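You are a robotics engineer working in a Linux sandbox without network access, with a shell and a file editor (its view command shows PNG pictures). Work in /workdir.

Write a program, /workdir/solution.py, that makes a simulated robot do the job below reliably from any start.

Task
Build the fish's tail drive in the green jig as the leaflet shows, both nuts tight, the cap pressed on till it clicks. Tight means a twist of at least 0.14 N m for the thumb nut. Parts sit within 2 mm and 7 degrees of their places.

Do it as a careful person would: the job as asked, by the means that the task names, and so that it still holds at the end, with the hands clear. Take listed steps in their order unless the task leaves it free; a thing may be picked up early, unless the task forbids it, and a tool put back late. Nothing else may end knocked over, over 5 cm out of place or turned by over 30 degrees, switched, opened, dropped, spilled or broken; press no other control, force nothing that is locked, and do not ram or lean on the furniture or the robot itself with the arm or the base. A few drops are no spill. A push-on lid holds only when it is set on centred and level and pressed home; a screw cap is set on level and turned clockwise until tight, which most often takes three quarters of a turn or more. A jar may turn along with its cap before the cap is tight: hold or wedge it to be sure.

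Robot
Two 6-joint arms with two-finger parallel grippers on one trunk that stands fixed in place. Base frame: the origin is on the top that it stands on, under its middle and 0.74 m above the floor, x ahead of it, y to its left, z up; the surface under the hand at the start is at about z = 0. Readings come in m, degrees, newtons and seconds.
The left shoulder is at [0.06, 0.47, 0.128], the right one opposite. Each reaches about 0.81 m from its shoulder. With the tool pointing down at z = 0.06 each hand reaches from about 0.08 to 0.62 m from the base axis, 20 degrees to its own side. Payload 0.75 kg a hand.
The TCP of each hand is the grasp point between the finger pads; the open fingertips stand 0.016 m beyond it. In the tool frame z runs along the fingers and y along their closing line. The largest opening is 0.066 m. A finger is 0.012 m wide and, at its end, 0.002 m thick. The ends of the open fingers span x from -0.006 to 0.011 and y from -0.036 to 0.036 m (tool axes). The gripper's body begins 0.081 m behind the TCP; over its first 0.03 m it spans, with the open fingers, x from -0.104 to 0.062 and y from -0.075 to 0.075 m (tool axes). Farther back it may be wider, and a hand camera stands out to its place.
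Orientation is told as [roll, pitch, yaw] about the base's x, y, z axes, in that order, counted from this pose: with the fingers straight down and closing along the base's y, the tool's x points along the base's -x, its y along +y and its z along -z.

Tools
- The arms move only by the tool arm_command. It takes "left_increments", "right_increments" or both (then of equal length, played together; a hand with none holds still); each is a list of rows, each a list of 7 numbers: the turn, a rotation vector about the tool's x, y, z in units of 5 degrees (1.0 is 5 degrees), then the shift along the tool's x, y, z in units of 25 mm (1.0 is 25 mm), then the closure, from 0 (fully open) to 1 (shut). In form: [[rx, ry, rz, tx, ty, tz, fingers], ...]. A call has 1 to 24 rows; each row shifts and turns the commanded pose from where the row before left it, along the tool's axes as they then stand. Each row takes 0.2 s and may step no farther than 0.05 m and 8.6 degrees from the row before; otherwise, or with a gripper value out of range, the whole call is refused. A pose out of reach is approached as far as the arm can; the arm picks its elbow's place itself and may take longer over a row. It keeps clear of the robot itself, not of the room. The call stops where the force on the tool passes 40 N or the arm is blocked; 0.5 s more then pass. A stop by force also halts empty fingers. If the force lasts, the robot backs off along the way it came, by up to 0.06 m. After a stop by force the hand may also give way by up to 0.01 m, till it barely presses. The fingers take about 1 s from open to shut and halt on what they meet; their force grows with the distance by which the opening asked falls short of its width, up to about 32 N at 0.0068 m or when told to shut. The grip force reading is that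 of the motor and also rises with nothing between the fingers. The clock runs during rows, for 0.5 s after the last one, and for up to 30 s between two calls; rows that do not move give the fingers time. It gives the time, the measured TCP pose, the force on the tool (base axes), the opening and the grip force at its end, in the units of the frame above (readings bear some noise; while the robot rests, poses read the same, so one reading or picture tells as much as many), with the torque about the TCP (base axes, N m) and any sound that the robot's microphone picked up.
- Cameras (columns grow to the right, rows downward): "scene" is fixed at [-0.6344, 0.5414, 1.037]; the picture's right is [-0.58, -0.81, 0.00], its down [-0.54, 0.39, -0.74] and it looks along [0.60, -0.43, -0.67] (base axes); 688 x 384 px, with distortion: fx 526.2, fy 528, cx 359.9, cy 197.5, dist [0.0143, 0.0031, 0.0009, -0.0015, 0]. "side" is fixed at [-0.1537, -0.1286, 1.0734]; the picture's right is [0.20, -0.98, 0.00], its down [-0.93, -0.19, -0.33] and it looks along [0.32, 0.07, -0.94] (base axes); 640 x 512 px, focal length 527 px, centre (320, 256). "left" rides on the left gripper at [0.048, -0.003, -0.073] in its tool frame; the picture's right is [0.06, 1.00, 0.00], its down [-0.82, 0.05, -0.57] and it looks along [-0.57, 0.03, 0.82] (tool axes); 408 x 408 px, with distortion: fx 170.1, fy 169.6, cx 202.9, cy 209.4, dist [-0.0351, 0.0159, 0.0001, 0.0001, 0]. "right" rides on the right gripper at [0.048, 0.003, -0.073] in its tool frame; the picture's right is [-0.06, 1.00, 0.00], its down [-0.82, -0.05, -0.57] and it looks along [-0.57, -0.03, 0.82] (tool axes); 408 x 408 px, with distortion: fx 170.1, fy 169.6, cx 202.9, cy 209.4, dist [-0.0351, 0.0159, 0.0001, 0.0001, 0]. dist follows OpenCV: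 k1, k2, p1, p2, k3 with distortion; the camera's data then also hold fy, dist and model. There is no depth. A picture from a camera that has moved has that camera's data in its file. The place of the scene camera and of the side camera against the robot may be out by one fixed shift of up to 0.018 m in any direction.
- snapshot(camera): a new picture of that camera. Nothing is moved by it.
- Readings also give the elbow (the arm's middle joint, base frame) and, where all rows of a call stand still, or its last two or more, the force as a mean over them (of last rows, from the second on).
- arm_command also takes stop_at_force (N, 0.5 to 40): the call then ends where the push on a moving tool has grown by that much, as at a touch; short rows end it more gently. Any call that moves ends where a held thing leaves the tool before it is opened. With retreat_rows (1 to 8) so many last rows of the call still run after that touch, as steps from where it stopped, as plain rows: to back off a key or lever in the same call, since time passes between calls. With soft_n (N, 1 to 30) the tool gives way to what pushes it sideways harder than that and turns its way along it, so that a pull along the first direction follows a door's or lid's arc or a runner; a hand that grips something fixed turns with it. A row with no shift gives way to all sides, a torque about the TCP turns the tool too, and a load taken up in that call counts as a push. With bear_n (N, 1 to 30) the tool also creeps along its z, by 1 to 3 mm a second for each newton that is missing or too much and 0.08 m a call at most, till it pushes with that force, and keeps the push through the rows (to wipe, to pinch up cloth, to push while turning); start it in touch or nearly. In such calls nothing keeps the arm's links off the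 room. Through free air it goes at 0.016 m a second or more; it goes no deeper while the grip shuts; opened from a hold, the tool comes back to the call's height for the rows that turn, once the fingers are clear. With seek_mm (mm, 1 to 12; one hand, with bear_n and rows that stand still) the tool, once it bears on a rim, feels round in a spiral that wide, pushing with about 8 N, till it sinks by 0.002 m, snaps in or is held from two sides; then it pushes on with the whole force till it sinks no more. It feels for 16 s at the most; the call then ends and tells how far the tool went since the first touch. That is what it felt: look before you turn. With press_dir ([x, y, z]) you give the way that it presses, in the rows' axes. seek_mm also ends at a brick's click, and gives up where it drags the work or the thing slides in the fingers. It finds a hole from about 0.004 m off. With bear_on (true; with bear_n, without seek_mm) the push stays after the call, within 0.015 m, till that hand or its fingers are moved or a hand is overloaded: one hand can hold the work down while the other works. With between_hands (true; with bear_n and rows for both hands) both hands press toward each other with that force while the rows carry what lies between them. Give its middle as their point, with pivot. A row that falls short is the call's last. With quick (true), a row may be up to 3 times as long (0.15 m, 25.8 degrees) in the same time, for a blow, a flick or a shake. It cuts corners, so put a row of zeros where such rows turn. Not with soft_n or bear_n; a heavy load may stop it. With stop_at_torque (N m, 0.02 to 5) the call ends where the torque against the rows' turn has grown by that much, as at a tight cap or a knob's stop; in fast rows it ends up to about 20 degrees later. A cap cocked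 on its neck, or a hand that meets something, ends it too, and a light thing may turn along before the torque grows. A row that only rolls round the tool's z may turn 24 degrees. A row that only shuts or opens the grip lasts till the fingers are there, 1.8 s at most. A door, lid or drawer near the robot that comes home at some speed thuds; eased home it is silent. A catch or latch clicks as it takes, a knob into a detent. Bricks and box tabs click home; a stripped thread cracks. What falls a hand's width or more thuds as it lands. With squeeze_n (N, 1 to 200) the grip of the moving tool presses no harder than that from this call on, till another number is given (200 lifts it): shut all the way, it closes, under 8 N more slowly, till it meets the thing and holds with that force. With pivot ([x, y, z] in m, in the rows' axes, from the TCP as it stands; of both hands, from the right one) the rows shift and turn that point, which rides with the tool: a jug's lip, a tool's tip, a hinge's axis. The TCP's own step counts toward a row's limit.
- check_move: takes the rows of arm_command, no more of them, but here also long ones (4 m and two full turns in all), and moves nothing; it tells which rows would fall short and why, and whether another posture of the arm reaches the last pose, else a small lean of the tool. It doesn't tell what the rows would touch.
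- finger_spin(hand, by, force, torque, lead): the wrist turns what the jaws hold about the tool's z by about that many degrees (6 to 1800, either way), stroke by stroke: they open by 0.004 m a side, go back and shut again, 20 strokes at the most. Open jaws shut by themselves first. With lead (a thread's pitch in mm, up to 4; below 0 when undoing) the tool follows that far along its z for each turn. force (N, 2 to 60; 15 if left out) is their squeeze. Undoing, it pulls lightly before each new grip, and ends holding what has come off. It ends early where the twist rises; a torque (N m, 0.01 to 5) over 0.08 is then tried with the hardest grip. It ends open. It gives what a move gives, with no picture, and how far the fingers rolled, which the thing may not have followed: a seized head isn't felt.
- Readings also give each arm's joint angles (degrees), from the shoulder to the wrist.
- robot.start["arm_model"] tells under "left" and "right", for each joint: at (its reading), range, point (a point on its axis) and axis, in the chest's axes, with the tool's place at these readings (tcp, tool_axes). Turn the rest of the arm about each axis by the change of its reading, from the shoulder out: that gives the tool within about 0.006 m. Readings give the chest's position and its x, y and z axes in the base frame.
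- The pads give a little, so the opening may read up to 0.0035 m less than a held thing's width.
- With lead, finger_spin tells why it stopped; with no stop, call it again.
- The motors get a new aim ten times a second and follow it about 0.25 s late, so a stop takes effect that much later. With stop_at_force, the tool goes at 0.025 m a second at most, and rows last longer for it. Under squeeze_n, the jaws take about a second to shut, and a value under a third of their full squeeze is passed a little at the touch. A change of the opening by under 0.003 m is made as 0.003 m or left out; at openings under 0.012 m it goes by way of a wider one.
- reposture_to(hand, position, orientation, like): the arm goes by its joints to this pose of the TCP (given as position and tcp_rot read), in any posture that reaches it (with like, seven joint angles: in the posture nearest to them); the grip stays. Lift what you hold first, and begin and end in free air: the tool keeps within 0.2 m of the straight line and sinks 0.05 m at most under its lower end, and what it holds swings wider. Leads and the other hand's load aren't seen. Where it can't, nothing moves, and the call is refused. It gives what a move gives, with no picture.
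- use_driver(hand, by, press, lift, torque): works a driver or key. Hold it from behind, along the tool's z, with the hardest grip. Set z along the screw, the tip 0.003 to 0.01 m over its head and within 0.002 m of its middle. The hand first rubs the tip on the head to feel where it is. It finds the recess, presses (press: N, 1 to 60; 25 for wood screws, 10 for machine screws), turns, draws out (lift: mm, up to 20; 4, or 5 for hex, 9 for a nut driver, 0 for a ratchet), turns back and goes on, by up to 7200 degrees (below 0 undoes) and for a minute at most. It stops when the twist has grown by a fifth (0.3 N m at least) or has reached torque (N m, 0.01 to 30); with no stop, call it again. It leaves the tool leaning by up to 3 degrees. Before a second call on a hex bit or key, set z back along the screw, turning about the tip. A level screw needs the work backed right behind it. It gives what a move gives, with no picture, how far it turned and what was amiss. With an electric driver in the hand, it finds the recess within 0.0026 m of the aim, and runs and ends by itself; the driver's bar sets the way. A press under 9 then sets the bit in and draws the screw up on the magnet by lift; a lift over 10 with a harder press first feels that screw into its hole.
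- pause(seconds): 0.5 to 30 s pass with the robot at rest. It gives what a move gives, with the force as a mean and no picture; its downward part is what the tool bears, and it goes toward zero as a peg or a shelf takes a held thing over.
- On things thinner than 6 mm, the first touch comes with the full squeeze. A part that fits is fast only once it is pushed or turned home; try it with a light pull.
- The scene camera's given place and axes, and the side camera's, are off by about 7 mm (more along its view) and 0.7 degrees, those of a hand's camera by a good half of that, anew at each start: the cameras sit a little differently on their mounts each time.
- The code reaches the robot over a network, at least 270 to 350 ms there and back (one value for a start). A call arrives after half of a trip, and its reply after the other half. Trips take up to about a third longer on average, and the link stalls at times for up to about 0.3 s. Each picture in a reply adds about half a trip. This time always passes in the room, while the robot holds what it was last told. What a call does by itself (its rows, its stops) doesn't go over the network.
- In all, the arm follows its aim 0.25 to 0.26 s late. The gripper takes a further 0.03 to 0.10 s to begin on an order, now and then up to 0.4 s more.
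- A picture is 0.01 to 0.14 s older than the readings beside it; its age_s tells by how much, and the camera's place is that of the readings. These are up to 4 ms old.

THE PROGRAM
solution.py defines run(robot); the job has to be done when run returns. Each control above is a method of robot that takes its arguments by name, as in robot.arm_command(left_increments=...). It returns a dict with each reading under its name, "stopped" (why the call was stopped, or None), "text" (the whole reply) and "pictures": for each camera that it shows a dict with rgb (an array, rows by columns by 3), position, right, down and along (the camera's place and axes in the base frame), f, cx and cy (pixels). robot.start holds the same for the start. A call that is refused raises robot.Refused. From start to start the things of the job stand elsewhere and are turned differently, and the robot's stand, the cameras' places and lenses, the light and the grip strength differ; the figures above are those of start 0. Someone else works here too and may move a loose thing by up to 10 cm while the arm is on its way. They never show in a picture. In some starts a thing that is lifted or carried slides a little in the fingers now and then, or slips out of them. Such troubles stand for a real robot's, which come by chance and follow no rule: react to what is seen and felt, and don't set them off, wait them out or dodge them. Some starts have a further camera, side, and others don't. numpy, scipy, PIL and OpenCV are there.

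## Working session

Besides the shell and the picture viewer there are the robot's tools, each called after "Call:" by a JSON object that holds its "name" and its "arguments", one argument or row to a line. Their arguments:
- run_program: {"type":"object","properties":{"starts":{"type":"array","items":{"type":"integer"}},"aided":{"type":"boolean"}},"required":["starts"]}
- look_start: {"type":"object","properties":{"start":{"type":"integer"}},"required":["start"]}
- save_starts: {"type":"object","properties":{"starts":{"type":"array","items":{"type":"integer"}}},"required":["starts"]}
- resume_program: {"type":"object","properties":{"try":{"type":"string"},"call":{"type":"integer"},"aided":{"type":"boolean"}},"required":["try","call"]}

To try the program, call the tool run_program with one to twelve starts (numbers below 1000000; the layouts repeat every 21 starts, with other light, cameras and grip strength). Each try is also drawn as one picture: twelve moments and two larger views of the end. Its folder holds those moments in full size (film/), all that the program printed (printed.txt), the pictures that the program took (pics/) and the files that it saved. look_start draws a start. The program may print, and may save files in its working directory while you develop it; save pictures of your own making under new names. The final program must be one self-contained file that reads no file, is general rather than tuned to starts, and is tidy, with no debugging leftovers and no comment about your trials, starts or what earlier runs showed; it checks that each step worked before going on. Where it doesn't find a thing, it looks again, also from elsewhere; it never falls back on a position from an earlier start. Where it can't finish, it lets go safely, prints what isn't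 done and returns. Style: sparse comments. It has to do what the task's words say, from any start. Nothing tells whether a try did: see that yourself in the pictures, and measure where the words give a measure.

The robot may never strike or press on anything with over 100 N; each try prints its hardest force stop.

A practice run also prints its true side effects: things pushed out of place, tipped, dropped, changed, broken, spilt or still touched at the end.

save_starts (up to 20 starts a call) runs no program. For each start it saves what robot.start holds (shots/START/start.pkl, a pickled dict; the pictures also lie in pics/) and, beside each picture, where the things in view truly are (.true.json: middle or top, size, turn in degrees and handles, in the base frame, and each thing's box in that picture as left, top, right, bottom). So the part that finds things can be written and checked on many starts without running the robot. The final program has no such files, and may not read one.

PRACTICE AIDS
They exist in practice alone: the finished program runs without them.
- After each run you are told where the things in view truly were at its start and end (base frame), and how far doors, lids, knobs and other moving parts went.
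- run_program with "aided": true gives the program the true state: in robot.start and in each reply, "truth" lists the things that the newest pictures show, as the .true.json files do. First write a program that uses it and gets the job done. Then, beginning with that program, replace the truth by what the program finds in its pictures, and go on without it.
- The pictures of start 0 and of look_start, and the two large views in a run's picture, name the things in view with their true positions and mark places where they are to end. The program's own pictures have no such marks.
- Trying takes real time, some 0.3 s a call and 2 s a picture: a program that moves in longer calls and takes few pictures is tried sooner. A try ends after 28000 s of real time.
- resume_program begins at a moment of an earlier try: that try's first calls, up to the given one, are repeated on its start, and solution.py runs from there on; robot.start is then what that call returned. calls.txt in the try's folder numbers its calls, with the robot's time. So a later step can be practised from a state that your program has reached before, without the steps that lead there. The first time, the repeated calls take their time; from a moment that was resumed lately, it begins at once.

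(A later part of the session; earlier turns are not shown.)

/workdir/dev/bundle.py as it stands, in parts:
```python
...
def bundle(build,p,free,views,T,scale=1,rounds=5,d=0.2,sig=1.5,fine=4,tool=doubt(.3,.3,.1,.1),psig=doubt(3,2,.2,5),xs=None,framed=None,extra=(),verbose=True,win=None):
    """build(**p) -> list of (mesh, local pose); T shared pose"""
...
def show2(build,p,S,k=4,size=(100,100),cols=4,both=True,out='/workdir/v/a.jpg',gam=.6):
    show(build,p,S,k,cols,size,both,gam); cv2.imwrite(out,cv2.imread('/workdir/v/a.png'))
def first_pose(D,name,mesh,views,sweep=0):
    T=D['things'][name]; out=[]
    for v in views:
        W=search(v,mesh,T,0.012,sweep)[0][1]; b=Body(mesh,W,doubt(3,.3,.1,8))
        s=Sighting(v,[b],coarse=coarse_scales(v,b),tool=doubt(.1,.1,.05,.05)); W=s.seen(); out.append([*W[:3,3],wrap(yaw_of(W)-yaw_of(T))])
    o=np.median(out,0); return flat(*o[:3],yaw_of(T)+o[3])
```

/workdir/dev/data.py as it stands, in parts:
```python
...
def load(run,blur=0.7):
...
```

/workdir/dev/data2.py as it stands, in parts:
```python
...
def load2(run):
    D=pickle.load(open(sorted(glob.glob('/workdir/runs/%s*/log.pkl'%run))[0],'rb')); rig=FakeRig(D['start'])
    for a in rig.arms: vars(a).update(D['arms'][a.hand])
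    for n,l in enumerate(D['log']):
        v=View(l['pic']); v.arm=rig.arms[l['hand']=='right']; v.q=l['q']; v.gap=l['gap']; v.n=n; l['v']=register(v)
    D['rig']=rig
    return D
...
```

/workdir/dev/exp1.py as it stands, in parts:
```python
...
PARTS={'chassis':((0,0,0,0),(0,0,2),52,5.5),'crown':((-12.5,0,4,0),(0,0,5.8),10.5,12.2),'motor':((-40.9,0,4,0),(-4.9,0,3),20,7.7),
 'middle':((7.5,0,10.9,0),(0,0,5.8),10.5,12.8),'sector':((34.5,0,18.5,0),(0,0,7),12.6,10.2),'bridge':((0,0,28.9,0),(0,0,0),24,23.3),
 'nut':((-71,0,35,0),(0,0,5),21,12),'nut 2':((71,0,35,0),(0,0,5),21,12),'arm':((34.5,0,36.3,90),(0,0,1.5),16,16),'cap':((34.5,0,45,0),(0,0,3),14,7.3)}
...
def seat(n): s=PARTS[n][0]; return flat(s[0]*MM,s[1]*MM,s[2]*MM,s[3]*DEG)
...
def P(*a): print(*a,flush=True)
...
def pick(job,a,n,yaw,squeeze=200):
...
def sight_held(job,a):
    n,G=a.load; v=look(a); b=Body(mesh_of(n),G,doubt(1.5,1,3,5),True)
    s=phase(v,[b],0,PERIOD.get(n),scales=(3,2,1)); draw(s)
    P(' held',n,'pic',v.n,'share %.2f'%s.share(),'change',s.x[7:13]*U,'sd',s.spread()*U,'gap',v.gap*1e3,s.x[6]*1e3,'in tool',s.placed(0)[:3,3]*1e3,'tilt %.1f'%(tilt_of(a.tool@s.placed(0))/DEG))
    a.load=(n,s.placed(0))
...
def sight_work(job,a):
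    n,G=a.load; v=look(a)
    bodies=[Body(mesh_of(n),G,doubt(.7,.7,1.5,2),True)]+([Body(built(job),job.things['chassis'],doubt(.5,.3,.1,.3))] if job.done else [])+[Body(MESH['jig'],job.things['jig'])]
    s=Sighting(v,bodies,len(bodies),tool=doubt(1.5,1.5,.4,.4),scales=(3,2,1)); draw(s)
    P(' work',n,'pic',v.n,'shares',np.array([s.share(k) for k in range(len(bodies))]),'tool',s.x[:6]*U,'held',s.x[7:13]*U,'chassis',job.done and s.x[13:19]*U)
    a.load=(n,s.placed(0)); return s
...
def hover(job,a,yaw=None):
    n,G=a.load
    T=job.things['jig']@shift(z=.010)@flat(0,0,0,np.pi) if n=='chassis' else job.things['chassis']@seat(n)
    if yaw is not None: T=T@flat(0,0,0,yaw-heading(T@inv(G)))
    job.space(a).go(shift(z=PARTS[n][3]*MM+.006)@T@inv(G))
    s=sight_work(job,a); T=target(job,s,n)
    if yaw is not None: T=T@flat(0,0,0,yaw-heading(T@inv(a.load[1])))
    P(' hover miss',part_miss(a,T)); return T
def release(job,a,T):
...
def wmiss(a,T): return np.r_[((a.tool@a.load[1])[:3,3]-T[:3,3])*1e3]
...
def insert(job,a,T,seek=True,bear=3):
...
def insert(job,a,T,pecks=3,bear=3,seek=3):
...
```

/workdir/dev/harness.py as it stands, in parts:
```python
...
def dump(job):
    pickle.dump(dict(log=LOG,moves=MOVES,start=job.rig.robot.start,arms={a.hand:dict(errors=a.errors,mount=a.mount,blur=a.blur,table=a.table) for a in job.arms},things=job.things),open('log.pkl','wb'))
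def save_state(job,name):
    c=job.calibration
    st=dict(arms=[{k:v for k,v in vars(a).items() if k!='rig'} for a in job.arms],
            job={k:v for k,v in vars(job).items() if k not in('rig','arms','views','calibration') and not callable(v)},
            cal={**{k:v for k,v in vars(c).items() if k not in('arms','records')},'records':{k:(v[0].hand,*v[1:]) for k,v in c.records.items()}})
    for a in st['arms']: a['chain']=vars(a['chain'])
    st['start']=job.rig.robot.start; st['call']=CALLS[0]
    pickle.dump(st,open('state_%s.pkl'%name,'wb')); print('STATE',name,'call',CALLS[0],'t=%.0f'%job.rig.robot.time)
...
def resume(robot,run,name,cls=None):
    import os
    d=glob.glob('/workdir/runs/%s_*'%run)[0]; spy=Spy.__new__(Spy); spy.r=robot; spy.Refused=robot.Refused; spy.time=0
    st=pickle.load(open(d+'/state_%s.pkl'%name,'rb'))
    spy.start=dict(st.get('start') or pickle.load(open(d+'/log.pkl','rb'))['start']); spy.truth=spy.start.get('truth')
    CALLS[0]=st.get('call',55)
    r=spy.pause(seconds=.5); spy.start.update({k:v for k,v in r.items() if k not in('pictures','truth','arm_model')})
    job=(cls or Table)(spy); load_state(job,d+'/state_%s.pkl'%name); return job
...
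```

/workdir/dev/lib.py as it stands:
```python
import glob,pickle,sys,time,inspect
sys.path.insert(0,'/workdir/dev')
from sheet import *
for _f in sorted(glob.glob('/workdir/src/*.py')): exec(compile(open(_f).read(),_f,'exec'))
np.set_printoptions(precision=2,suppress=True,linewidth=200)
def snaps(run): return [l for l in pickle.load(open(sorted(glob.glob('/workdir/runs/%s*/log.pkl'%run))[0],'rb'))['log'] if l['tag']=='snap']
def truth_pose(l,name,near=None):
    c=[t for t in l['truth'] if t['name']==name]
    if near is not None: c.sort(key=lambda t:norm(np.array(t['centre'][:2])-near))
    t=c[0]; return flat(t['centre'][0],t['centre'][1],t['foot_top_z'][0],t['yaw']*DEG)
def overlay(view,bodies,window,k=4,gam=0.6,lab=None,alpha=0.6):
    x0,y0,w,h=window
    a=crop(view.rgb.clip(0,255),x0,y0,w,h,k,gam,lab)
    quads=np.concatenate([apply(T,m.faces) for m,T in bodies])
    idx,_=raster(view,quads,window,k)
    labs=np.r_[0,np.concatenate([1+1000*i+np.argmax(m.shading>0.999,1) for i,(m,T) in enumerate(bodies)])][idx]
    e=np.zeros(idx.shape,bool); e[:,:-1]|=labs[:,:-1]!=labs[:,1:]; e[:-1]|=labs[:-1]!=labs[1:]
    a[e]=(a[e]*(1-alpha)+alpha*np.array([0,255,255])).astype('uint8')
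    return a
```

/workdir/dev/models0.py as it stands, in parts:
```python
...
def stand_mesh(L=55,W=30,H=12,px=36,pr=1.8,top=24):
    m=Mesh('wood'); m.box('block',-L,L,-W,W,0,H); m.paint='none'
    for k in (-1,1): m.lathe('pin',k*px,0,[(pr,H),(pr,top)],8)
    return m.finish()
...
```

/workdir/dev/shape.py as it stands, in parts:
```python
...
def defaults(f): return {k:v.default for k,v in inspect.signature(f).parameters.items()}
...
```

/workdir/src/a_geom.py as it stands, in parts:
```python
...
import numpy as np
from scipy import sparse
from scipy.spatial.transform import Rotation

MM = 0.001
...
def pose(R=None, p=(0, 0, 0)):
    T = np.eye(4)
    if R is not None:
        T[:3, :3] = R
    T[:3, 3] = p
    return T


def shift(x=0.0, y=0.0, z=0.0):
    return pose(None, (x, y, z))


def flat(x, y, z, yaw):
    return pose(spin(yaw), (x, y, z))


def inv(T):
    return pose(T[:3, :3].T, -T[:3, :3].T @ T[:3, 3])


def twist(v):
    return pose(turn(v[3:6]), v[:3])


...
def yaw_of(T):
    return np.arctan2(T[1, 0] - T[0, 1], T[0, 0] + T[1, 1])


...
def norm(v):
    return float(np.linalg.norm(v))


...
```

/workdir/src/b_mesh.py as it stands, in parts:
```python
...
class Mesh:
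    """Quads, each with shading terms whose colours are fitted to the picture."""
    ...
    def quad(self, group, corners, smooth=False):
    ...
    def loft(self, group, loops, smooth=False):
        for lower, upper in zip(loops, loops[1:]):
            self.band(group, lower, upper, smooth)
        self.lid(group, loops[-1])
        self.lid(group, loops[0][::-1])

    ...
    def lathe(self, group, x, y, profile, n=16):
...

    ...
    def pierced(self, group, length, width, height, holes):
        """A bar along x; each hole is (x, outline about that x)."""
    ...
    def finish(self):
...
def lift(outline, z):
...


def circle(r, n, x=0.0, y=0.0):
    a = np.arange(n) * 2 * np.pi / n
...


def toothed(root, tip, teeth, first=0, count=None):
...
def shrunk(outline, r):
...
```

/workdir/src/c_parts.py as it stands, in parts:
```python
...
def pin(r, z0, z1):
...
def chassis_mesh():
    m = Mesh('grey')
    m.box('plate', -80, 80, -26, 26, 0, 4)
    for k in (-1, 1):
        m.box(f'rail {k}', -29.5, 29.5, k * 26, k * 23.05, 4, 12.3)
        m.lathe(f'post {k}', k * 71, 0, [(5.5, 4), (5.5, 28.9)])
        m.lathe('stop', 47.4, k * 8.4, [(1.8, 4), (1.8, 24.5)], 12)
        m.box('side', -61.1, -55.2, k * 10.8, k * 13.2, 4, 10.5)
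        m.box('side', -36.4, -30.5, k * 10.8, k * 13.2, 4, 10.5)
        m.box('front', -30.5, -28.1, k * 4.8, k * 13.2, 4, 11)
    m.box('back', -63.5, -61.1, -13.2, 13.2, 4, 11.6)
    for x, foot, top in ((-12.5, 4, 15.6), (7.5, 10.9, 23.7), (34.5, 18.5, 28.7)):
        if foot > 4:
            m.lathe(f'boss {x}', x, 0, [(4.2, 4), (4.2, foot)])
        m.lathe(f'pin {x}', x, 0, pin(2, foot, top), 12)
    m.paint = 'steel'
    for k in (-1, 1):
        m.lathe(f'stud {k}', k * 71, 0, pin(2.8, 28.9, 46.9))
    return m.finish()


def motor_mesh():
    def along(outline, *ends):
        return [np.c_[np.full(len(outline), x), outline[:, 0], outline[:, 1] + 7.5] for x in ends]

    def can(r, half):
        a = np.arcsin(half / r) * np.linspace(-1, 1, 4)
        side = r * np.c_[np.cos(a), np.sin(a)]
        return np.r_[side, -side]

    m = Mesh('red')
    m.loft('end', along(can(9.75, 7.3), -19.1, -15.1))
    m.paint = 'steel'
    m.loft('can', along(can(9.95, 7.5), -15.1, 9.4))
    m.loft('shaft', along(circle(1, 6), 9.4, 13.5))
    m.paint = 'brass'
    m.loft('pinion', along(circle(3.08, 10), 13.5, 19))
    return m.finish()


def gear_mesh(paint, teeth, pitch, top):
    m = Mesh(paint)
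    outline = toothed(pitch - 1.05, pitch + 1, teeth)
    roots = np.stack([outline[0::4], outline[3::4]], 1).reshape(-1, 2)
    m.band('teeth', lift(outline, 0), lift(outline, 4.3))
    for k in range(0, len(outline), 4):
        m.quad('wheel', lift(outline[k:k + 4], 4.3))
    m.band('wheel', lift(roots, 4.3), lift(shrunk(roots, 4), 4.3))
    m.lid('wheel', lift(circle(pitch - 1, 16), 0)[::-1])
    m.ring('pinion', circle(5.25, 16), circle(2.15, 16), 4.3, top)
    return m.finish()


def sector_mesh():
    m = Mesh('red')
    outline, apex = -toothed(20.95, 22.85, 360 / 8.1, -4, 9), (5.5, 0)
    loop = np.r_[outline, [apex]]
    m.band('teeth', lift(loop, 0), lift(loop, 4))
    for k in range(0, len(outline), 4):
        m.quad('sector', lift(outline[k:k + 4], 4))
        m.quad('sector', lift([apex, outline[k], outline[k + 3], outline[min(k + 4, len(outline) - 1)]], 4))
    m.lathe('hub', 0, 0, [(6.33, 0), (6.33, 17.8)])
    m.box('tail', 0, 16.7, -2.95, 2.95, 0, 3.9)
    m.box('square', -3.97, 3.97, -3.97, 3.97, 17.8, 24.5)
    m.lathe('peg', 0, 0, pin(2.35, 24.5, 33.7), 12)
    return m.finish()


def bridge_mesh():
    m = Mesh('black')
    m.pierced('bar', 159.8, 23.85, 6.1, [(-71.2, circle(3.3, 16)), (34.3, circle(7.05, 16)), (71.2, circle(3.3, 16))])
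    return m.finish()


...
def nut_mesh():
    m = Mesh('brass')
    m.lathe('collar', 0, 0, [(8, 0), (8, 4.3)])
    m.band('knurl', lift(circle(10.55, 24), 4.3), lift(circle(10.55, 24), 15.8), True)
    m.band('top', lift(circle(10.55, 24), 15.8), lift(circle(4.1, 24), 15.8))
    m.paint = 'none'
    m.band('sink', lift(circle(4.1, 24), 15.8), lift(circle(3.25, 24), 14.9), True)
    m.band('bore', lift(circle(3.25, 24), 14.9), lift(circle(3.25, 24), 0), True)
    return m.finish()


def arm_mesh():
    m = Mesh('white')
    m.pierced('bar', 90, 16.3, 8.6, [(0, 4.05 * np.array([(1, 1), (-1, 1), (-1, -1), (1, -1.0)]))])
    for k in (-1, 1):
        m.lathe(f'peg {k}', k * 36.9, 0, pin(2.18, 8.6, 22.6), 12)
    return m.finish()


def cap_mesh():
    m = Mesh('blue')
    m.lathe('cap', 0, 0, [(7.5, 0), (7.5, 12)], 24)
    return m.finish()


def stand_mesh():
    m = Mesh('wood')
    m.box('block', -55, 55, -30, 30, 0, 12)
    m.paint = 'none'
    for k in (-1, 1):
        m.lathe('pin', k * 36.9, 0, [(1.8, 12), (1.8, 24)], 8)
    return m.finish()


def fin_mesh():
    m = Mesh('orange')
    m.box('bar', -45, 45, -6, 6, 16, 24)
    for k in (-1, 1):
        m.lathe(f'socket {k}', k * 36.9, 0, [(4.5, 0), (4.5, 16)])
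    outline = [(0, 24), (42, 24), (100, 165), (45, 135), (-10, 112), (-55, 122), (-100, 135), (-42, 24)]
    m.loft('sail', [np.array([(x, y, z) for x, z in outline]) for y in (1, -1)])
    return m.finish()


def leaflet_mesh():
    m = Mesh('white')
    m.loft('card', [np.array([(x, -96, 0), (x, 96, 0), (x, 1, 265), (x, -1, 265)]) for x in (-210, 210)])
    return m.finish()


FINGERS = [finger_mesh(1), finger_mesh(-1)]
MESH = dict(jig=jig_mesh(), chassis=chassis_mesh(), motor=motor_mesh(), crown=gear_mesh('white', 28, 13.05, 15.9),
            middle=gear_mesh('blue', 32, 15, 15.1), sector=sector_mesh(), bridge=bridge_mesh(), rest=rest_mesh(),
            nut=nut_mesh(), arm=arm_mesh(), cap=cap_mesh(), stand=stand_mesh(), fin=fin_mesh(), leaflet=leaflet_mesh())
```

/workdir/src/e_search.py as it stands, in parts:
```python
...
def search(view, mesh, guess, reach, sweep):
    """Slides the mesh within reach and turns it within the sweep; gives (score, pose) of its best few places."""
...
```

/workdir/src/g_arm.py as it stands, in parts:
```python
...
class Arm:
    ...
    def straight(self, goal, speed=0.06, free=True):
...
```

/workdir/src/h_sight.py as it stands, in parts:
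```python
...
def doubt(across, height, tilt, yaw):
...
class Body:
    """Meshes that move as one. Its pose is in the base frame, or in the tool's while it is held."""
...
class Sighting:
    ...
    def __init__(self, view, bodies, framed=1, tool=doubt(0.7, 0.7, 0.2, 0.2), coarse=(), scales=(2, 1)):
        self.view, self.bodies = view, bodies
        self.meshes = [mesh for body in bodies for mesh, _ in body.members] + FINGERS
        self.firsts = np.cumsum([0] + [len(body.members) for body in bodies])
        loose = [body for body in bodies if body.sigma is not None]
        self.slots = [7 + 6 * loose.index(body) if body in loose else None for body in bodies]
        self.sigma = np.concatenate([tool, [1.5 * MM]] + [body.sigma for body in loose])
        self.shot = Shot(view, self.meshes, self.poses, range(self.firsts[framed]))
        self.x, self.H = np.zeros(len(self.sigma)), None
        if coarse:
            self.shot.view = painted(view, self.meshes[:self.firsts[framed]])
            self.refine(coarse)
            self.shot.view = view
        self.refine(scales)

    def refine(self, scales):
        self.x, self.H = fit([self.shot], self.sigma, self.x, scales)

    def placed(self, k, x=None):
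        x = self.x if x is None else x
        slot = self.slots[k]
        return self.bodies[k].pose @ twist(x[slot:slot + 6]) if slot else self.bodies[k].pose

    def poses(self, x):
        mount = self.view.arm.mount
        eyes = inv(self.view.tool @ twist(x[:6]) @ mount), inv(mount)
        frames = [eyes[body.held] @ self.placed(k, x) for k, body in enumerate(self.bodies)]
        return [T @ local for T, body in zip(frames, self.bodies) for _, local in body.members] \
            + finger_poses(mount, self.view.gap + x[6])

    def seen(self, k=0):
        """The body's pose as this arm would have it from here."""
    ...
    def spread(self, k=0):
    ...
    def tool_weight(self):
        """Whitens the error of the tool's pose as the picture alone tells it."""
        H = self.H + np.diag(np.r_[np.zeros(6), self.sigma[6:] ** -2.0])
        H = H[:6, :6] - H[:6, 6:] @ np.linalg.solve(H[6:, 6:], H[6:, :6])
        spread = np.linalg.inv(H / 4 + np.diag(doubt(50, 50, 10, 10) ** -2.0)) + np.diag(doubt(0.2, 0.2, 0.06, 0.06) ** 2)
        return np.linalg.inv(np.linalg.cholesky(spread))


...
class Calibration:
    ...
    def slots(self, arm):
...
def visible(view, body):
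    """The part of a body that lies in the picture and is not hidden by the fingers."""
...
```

View /workdir/v/a.jpg

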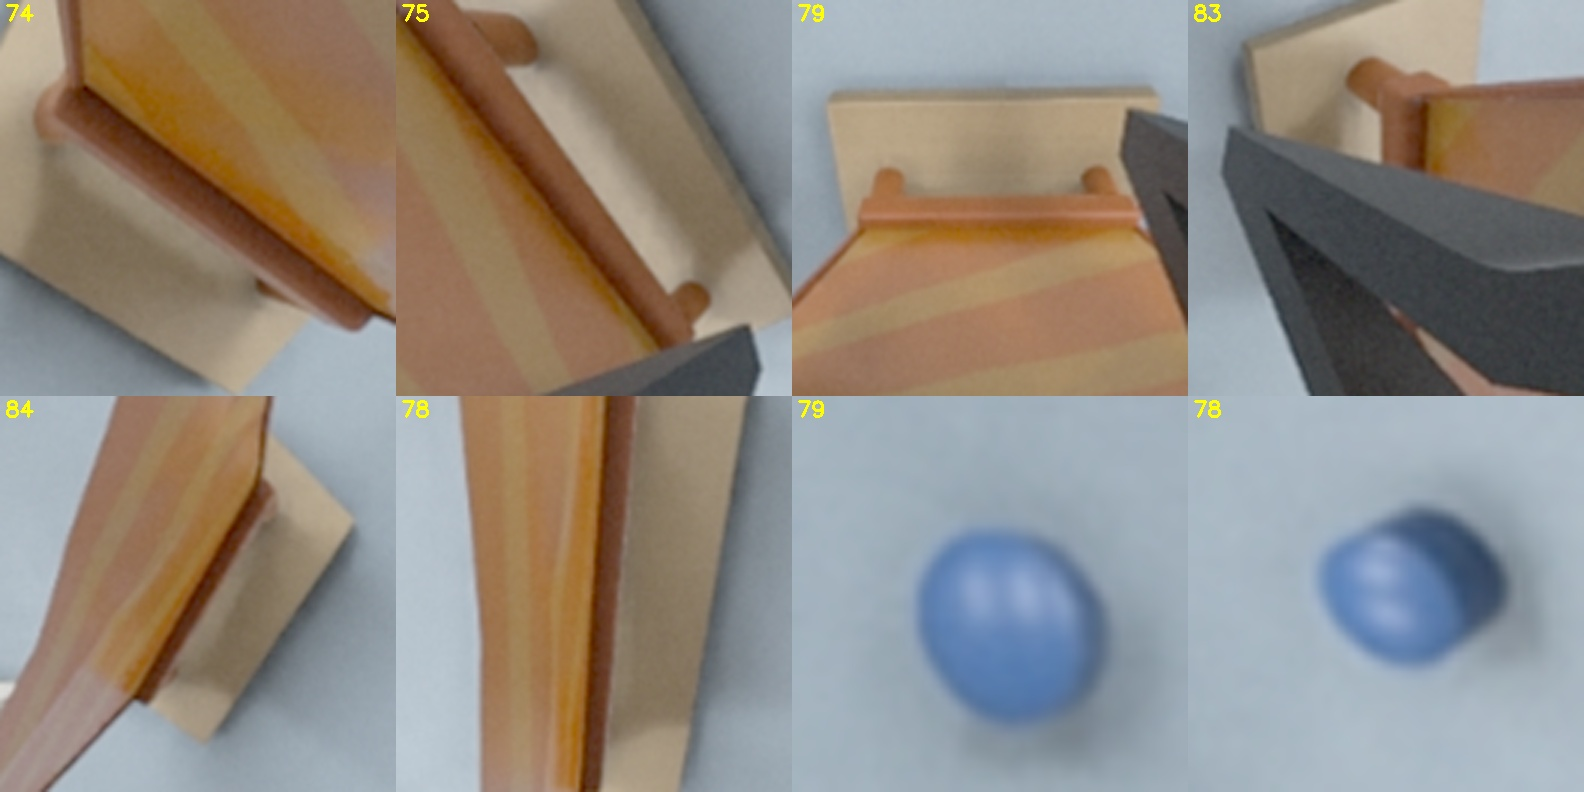

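```bash
cd /workdir; cat >> dev/models0.py <<'E'
def fin_mesh(L=45,W=6,b0=18,b1=29,c=1.5,px=37,sr=4.8,ax=99,az=165,nz=133,fa=43.5,t=0.5,ux=48,uz=143,rr=1.1):
    m=Mesh('orange')
    sec=[(-W,b0),(W,b0),(W,b1-c),(W-c,b1),(c-W,b1),(-W,b1-c)]
    m.loft('bar',[np.array([(x,y,z) for y,z in sec]) for x in (-L,L)])
    for k in (-1,1):
        m.lathe('socket%d'%k,k*px,0,[(sr,0),(sr,b0)])
        m.loft('rib%d'%k,[lift(circle(rr,4,k*x,0),z) for x,z in ((fa,b1),(ax,az))])
    o=[(0,b1),(fa,b1),(ax,az),(ux,uz),(0,nz),(-ux,uz),(-ax,az),(-fa,b1)]
    m.loft('sail',[np.array([(x,y,z) for x,z in o]) for y in (t,-t)])
    return m.finish()
def cap_mesh(R=7.2,sh=11.5,top=13,r2=4):
    m=Mesh('blue'); m.lathe('cap',0,0,[(R,0),(R,sh),(r2,top)],24); return m.finish()
E
cat > dev/b3.py <<'E'
exec(open('/workdir/dev/bundle.py').read())
exec(open('/workdir/dev/models0.py').read())
D=load2('033'); V=[l['v'] for l in D['log'] if l['note']=='fin']
if sys.argv[1]=='fin':
    T,W=pickle.load(open('dev/fin_pose.pkl','rb')); T=flat(*T[:2,3],-.001,yaw_of(W))
    def build(SL,SW,SH,dx,dy,dz,ry,rx,rz,**p): return [(fin_mesh(**p),twist(np.array([dx,dy,SH+dz,rx*6,ry*6,rz*10])*MM)),(stand_mesh(SL,SW,SH),np.eye(4))]
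    p=dict(SL=54.8,SW=29.8,SH=12,dx=0,dy=0,dz=0,rx=0,ry=0,rz=0,**defaults(fin_mesh)); xs=None
    for sc,fr in ((3,['dx','dy','rx','ry','rz','az','nz','uz','b0','b1']),(2,[k for k in p if k not in('dz','t')]),(1,[k for k in p if k not in('dz',)])):
        p,T,xs,S=bundle(build,p,fr,V,T,sc,3 if sc==1 else 4,fine=3 if sc>1 else 2,xs=xs,tool=doubt(.5,.5,.15,.15),psig=doubt(3,2,.1,5))
    pickle.dump((p,T),open('dev/fin_fit.pkl','wb'))
    show2(build,p,[S[i] for i in (0,1,2,5,8,9,10,11)],1,(408,408),4,False)
else:
    C=D['things']['cap']; V=[v for v in V if visible(v,Body(MESH['cap'],C))>.95 and norm(v.pose[:3,3]-C[:3,3])<.22]; print([v.n for v in V])
    V=[v for v in V if search(v,MESH['cap'],C,.01,0)[0][0]>.5]; print([v.n for v in V])
    T=first_pose(D,'cap',MESH['cap'],V); build=lambda **p:[(cap_mesh(**p),np.eye(4))]; p=defaults(cap_mesh)
    p,T,xs,S=bundle(build,p,[],V,T,1,5,tool=doubt(.5,.5,.15,.15)); p,T,xs,S=bundle(build,p,list(p),V,T,1,8,xs=xs,fine=6,tool=doubt(.5,.5,.15,.15))
E
export OMP_NUM_THREADS=1 OPENBLAS_NUM_THREADS=1; python dev/b3.py cap & time python dev/b3.py fin; wait
```

```text
[78, 79, 82]
[78, 79, 82]
scale 1 last step 0.00 share [0.74 0.67 0.64] pose [ 208.93 -401.93   -2.69] -81.2 tilt 0.1 sd [0.46 0.38 0.81] tool rms [0.4  0.55 0.17 0.09 0.07 0.07]
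scale 1 last step 0.63 share [0.79 0.68 0.66] pose [ 209.11 -400.89   -0.28] -80.2 tilt 0.1 sd [0.5  0.38 0.97] tool rms [0.12 0.14 0.1  0.03 0.01 0.02]
   R=6.91(0.08), sh=11.09(0.42), top=12.25(0.56), r2=5.71(0.32)
scale 3 last step 0.34 share [0.71 0.71 0.42 0.81 0.54 0.17 0.65 0.42 0.53 0.81 0.48 0.58 0.64 0.65 0.66 0.72] pose [ 298.87 -342.01   -1.2 ] 90.9 tilt 0.1 sd [0.18 0.18 0.21] tool rms [0.24 0.35 0.19 0.05 0.06 0.09]
   dx=-0.18(0.11), dy=-0.26(0.09), rx=0.08(0.11), ry=0.11(0.14), rz=-0.06(0.13), az=163.04(0.18), nz=133.48(0.21), uz=142.94(0.14), b0=21.03(0.25), b1=30.59(0.15)
scale 2 last step 0.13 share [0.74 0.83 0.4  0.78 0.53 0.21 0.76 0.49 0.65 0.91 0.69 0.57 0.64 0.68 0.65 0.73] pose [ 298.84 -342.02   -1.38] 90.9 tilt 0.2 sd [0.17 0.17 0.19] tool rms [0.25 0.54 0.42 0.12 0.08 0.13]
   SL=54.70(0.09), SW=29.83(0.09), SH=12.21(0.10), dx=0.21(0.07), dy=-0.26(0.06), rx=0.18(0.08), ry=0.11(0.09), rz=-0.39(0.08), L=43.24(0.12), W=5.92(0.09), b0=20.21(0.18), b1=31.19(0.11), c=1.67(0.10), px=36.79(0.10), sr=5.62(0.07), ax=99.36(0.11), az=162.45(0.13), nz=133.45(0.14), fa=43.10(0.08), ux=47.69(0.19), uz=142.69(0.12), rr=1.33(0.02)
scale 1 last step 0.12 share [0.63 0.81 0.24 0.67 0.58 0.28 0.81 0.38 0.76 0.84 0.76 0.53 0.69 0.68 0.65 0.71] pose [ 298.65 -341.98   -1.6 ] 91.0 tilt 0.2 sd [0.16 0.15 0.15] tool rms [0.3  0.67 0.82 0.15 0.15 0.14]
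   SL=54.67(0.05), SW=29.77(0.04), SH=12.18(0.04), dx=0.33(0.03), dy=-0.26(0.02), rx=0.25(0.03), ry=0.08(0.04), rz=-0.48(0.03), L=43.23(0.05), W=5.92(0.04), b0=19.97(0.08), b1=31.11(0.05), c=1.40(0.05), px=36.93(0.04), sr=5.54(0.03), ax=99.38(0.05), az=162.53(0.06), nz=133.52(0.07), fa=43.01(0.04), t=0.46(0.01), ux=47.41(0.10), uz=142.55(0.06), rr=1.47(0.01)
real	0m32.109s
user	0m32.706s
sys	0m1.258s
```

View /workdir/v/a.jpg

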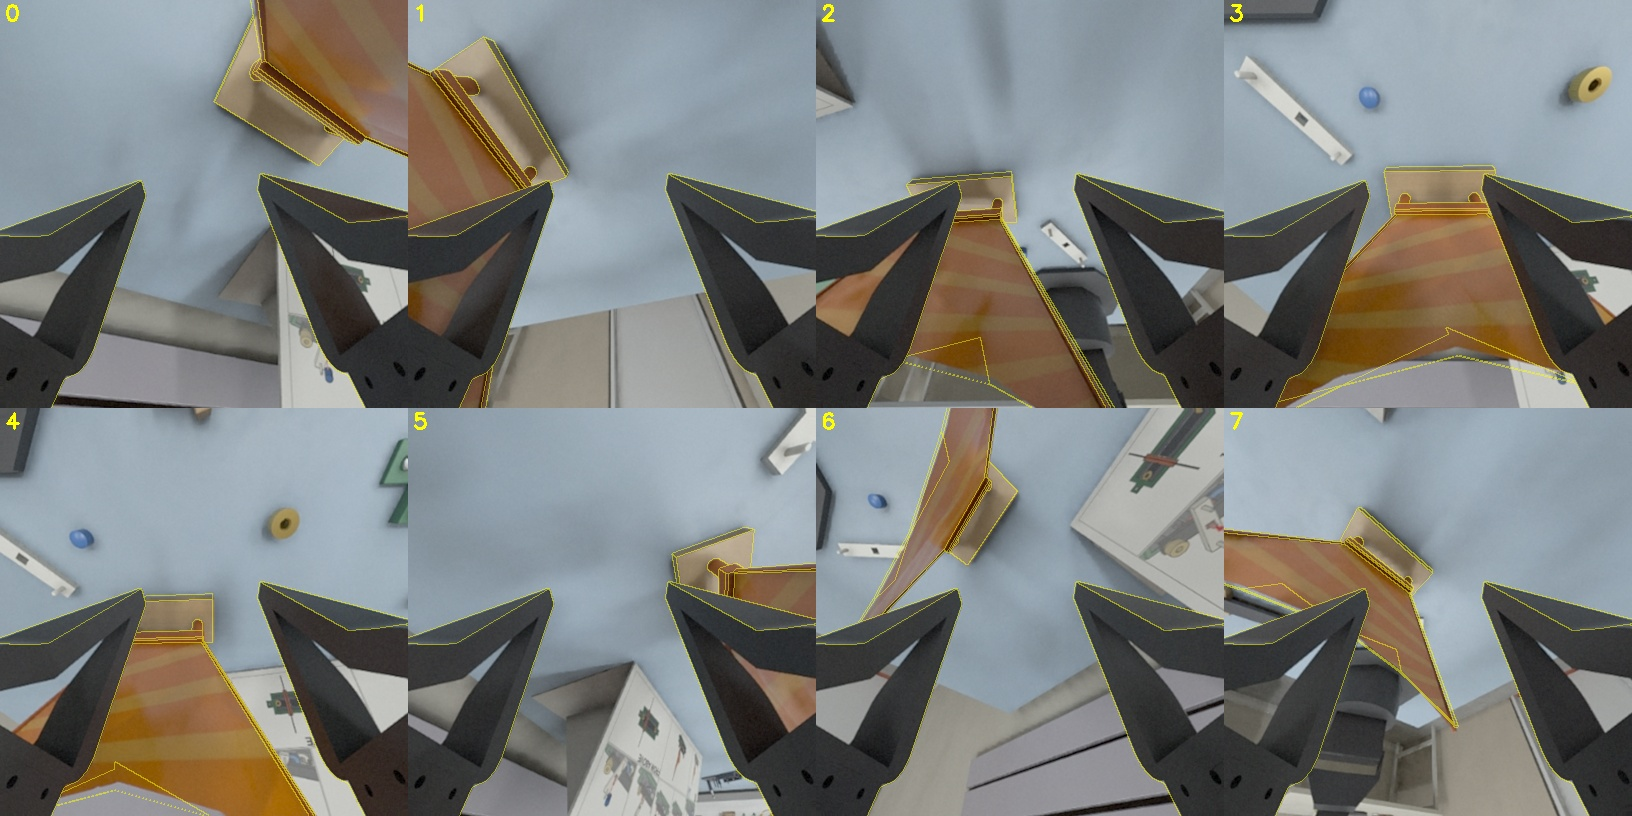

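```bash
cd /workdir; python - <<'E'
p='src/c_parts.py'; s=open(p).read()
def rep(a,b):
    global s
    assert a in s,a
    s=s.replace(a,b)
rep("m.box('plate', -80, 80, -26, 26, 0, 4)","m.box('plate', -80, 80, -26.05, 26.05, 0, 4)")
rep("k * 26, k * 23.05","k * 26.05, k * 23.1")
rep("k * 71, 0, [(5.5","k * 71.1, 0, [(5.5"); rep("k * 71, 0, pin","k * 71.1, 0, pin")
rep("(1.8, 24.5)","(1.8, 24)"); rep("13.2, 4, 11.6)","13.2, 4, 12)")
rep("((-12.5, 4, 15.6), (7.5, 10.9, 23.7), (34.5, 18.5, 28.7))","((-12.5, 4, 15.6), (7.5, 11, 23.6), (34.5, 18.3, 28.6))")
rep("-19.1, -15.1))","-19.25, -15.3))"); rep("-15.1, 9.4))","-15.3, 9.5))"); rep("9.4, 13.5))","9.5, 13.5))")
s=s.replace("lift(outline, 4.3)","lift(outline, 4.1)").replace("k + 4], 4.3)","k + 4], 4.1)").replace("lift(roots, 4.3), lift(shrunk(roots, 4), 4.3)","lift(roots, 4.1), lift(shrunk(roots, 4), 4.1)").replace("circle(2.15, 16), 4.3, top","circle(2.15, 16), 4.1, top")
rep("-toothed(20.95, 22.85, 360 / 8.1, -4, 9), (5.5, 0)","-toothed(21.05, 22.9, 360 / 8.15, -4, 9), (5.7, 0)")
rep("lift(loop, 4))","lift(loop, 3.8))"); rep("k + 4], 4))","k + 4], 3.8))"); rep("- 1)]], 4))","- 1)]], 3.8))")
rep("0, 16.7, -2.95, 2.95, 0, 3.9","0, 16.8, -2.9, 2.9, 0, 3.75")
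rep("m.pierced('bar', 159.8, 23.85, 6.1, [(-71.2, circle(3.3, 16)), (34.3, circle(7.05, 16)), (71.2, circle(3.3, 16))])","m.pierced('bar', 159.8, 23.95, 5.8, [(-71.1, circle(3.3, 16)), (34.5, circle(7.05, 16)), (71.1, circle(3.3, 16))])")
rep("[(8, 0), (8, 4.3)]","[(8.4, 0), (8.4, 4.3)]")
rep("k * 36.9, 0, pin(2.18, 8.6, 22.6)","k * 37, 0, pin(2.15, 8.5, 22.5)"); rep("90, 16.3, 8.6,","90, 16.3, 8.5,")
rep("[(7.5, 0), (7.5, 12)]","[(7, 0), (7, 11.3), (5.5, 12.6)]")
rep("m.box('block', -55, 55, -30, 30, 0, 12)","m.box('block', -54.8, 54.8, -29.8, 29.8, 0, 12)"); rep("m.lathe('pin', k * 36.9","m.lathe('pin', k * 37")
a=s.index("def fin_mesh"); b=s.index("def leaflet_mesh")
s=s[:a]+'''def fin_mesh():
    def upright(outline, y):
        return np.array([(x, y, z) for x, z in outline])

    m = Mesh('orange')
    section = [(-5.9, 20), (5.9, 20), (5.9, 29.7), (4.5, 31.1), (-4.5, 31.1), (-5.9, 29.7)]
    m.loft('bar', [np.array([(x, y, z) for y, z in section]) for x in (-43.2, 43.2)])
    foot, tip, knee = (43, 31.1), (99.4, 162.6), (47.4, 142.6)
    half = [(0, 31.1), foot, tip, knee, (0, 133.5)]
    for k in (-1, 1):
        m.lathe(f'socket {k}', k * 37, 0, [(5.5, 0), (5.5, 20)])
        m.loft(f'rib {k}', [lift(circle(1.45, 4, k * x, 0), z) for x, z in (foot, tip)])
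        outline = np.array(half) * [k, 1]
        for side in (-1, 1):
            for piece in ([0, 1, 3, 4], [1, 2, 3, 3]):
                m.quad('sail', upright(outline[piece], -0.5 * side)[::side * k])
        for edge in (outline[2:4], outline[3:5]):
            m.quad('rim', np.r_[upright(edge, 0.5), upright(edge[::-1], -0.5)][::k])
    return m.finish()


'''+s[b:]
open(p,'w').write(s)

p='src/h_sight.py'; s=open(p).read()
rep('''        self.slots = [7 + 6 * loose.index(body) if body in loose else None for body in bodies]
        self.sigma = np.concatenate([tool, [1.5 * MM]] + [body.sigma for body in loose])
''','''        self.slots = [7 + 7 * loose.index(body) if body in loose else None for body in bodies]
        # Each loose body also gets a shift along the line of sight, as one picture tells depth badly.
        spreads = [tool, [1.5 * MM]] + [s for body in loose for s in (body.sigma, [1.2 * MM])]
        self.prior = block_diag(*(s if np.ndim(s) == 2 else np.diag(np.square(s)) for s in spreads))
''')
rep("np.zeros(len(self.sigma)), None","np.zeros(len(self.prior)), None")
rep("fit([self.shot], self.sigma, self.x, scales)","fit([self.shot], self.prior, self.x, scales)")
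rep('''        frames = [eyes[body.held] @ self.placed(k, x) for k, body in enumerate(self.bodies)]
''','''        frames = [eyes[body.held] @ self.placed(k, x) for k, body in enumerate(self.bodies)]
        for T, slot in zip(frames, self.slots):
            if slot:
                T[:3, 3] *= 1 + x[slot + 6] / norm(T[:3, 3])
''')
rep('''        slot = self.slots[k]
        return np.sqrt(np.diag(np.linalg.inv(self.H + np.diag(self.sigma ** -2.0))))[slot:slot + 6]
''','''        """Covariance of a body's pose."""
        cut = slice(self.slots[k], self.slots[k] + 6)
        return np.linalg.inv(self.H + np.linalg.inv(self.prior))[cut, cut]
''')
rep("H = self.H + np.diag(np.r_[np.zeros(6), self.sigma[6:] ** -2.0])","H = self.H + block_diag(np.zeros((6, 6)), np.linalg.inv(self.prior[6:, 6:]))")
open(p,'w').write(s)
p='src/a_geom.py'; s=open(p).read(); rep("from scipy import sparse\n","from scipy import sparse\nfrom scipy.linalg import block_diag\n"); open(p,'w').write(s)
p='dev/exp1.py'; s=open(p).read()
s=s.replace("s.spread()*U","np.sqrt(np.diag(s.spread()))*U").replace("s.x[13:19]","s.x[14:20]")
s+='''
PARTS.update({'middle':((7.5,0,11.7,0),(0,0,5.8),10.5,12),'sector':((34.5,0,19.3,0),(0,0,7),12.6,9.4),'bridge':((0,0,28.9,0),(0,0,0),24,18),
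 'nut':((-71.1,0,34.8,0),(0,0,5),21,12),'nut 2':((71.1,0,34.8,0),(0,0,5),21,12),'arm':((34.5,0,37,90),(0,0,1.5),16,6.7),'cap':((34.5,0,45.5,0),(0,0,3),14,7.3),'fin':((34.5,0,45.5,90),(0,0,95),1,14)})
'''
open(p,'w').write(s)
E
python - <<'E'
exec(open('/workdir/dev/lib.py').read())
m=MESH['fin']
for f,t in zip(m.faces,m.terms):
    k=list(t)[0]
    if k[0] in('sail','rim'): print(k,f.mean(0)*1e3)
E
cat > solution.py <<'E'
exec(open('/workdir/dev/harness.py').read()); exec(open('/workdir/dev/exp1.py').read())
def run(robot):
    job=resume(robot,'031','sector'); L,R=job.arms
    for n in job.done[1:]: job.things[n]=job.things['chassis']@seat(n)@flat(0,0,0,yaw_of(job.things[n])-yaw_of(job.things['chassis']))
    try:
        pick(job,R,'bridge',np.pi); a=R; T=hover(job,R); n='bridge'
        a.straight(shift(z=.027)@T@inv(a.load[1])); P(wmiss(a,T))
        ok=insert(job,a,T,pecks=1); P(ok); release(job,a,T); save_state(job,'bridge')
    finally: dump(job)
E
sed -i "s/job.space(a).go(shift(z=PARTS\[n\]\[3\]\*MM+.006)@T@inv(G))/job.space(a).go(shift(z=(PARTS[n][3]+{'bridge':6,'arm':9}.get(n,0))*MM+.006)@T@inv(G))/" dev/exp1.py
```

```text
('sail', 0, 1, 0) [-22.6    0.5   84.58]
('sail', 0, 1, 0) [-59.3    0.5  119.72]
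('sail', 0, -1, 0) [-22.6   -0.5   84.58]
('sail', 0, -1, 0) [-59.3   -0.5  119.72]
('rim', 1, 0, 1) [-73.4   0.  152.6]
('rim', 0, 0, 1) [-23.7    0.   138.05]
('sail', 0, 1, 0) [22.6   0.5  84.58]
('sail', 0, 1, 0) [ 59.3    0.5  119.72]
('sail', 0, -1, 0) [22.6  -0.5  84.58]
('sail', 0, -1, 0) [ 59.3   -0.5  119.72]
('rim', -1, 0, 1) [ 73.4   0.  152.6]
('rim', 0, 0, 1) [ 23.7    0.   138.05]
```

Call:
{"name": "resume_program", "arguments": {
  "try": "031_start46",
  "call": 200,
  "aided": true
}}

```text
start 46: the program ran to its end; ended at 528 s after 28 calls; force stops 0; side effects: none; picture: runs/034_start46/film.png
truly, at the start (base frame, m): drive chassis middle [0.125, 0.258, 0.024], turned -125.0 degrees; drive motor middle [0.349, 0.408, 0.008], turned 70.0 degrees; crown gear middle [0.225, 0.255, 0.008], turned 63.0 degrees; middle gear middle [0.216, 0.433, 0.008], turned 66.0 degrees; sector gear middle [0.338, 0.046, 0.017], turned -20.0 degrees; gear bridge middle [0.03, -0.198, 0.015], turned -123.0 degrees; fin arm middle [0.247, -0.109, 0.011], turned 71.0 degrees; tail fin middle [0.19, -0.265, 0.095], turned 29.0 degrees; thumb nut middle [0.254, 0.013, 0.008], turned -12.0 degrees; thumb nut middle [0.33, -0.194, 0.008], turned -132.0 degrees; shaft cap middle [0.068, -0.343, 0.007], turned 45.0 degrees; leaflet middle [0.494, 0.081, 0.133], turned -95.0 degrees; fin stand middle [0.19, -0.265, 0.012], turned -61.0 degrees; bridge rest middle [0.029, -0.2, 0.006], turned -123.0 degrees
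truly, at the end (base frame, m): drive chassis middle [0.166, 0.051, 0.034], turned -90.0 degrees; drive motor middle [0.166, 0.091, 0.022], turned -90.0 degrees; crown gear middle [0.166, 0.063, 0.022], turned 32.0 degrees; middle gear middle [0.165, 0.043, 0.03], turned -24.0 degrees; sector gear middle [0.165, 0.018, 0.046], turned -89.0 degrees; gear bridge middle [0.165, 0.051, 0.042], turned -90.0 degrees; fin arm middle [0.247, -0.109, 0.011], turned 71.0 degrees; tail fin middle [0.19, -0.265, 0.095], turned 29.0 degrees; thumb nut middle [0.254, 0.013, 0.008], turned -12.0 degrees; thumb nut middle [0.33, -0.194, 0.008], turned -132.0 degrees; shaft cap middle [0.068, -0.343, 0.007], turned 45.0 degrees; bridge rest middle [0.029, -0.2, 0.006], turned -123.0 degrees; leaflet middle [0.494, 0.081, 0.133], turned -95.0 degrees; fin stand middle [0.19, -0.265, 0.012], turned -61.0 degrees
 loose bridge pic 0 share 0.54 moved [ 0.11 -1.17 -0.43  0.16 -0.28 -0.28]
 at grasp, miss [-0.04  0.77  0.25 -0.31  0.12  0.15]
 loose bridge pic 1 share 0.50 moved [ 0.33  0.09 -0.41  0.   -0.06  0.09]
 miss [-0.15  0.45 -0.16 -0.31  0.12  0.24]
 closed gap 22.8 force 33.0 tool moved [ 0.09 -0.81 -0.6  -0.    0.01  0.01]
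 held bridge pic 2 share 0.59 change [-0.95 -0.09 -0.15 -1.96 -0.24 -0.1 ] sd [0.37 0.07 0.71 0.74 0.1  0.03] gap 22.8 0.21854162967409577 in tool [ 2.79  0.1  16.69] tilt 1.9
 work bridge pic 3 shares [0.64 0.83 0.76] tool [-0.12  1.09 -1.67  0.71  0.03  0.07] held [-0.45  0.11 -0.1   1.7   0.1  -0.08] chassis [ 0.27  0.   -0.08  0.07 -0.09 -0.61]
 hover miss [-0.24  0.45 28.09  2.37  0.    0.17]
[ 1.83  0.55 27.75]
  above [-0.03  0.05 20.41] [-0.04 -0.06 -0.29]
  entry [ 0.09 -0.62 16.12] [ -2.6 -11.3  -2.6]
  down  [ 0.01  1.98 12.14] [ 0.7  1.5 14.4]
False
 placed bridge pic 4 share 0.31 off [-0.23  0.11  9.07  0.82 -0.56  0.09]
   truth [0.165, 0.051, 0.042] -90.0 0 [0.039, 0.045]
STATE bridge call 228 t=528
```

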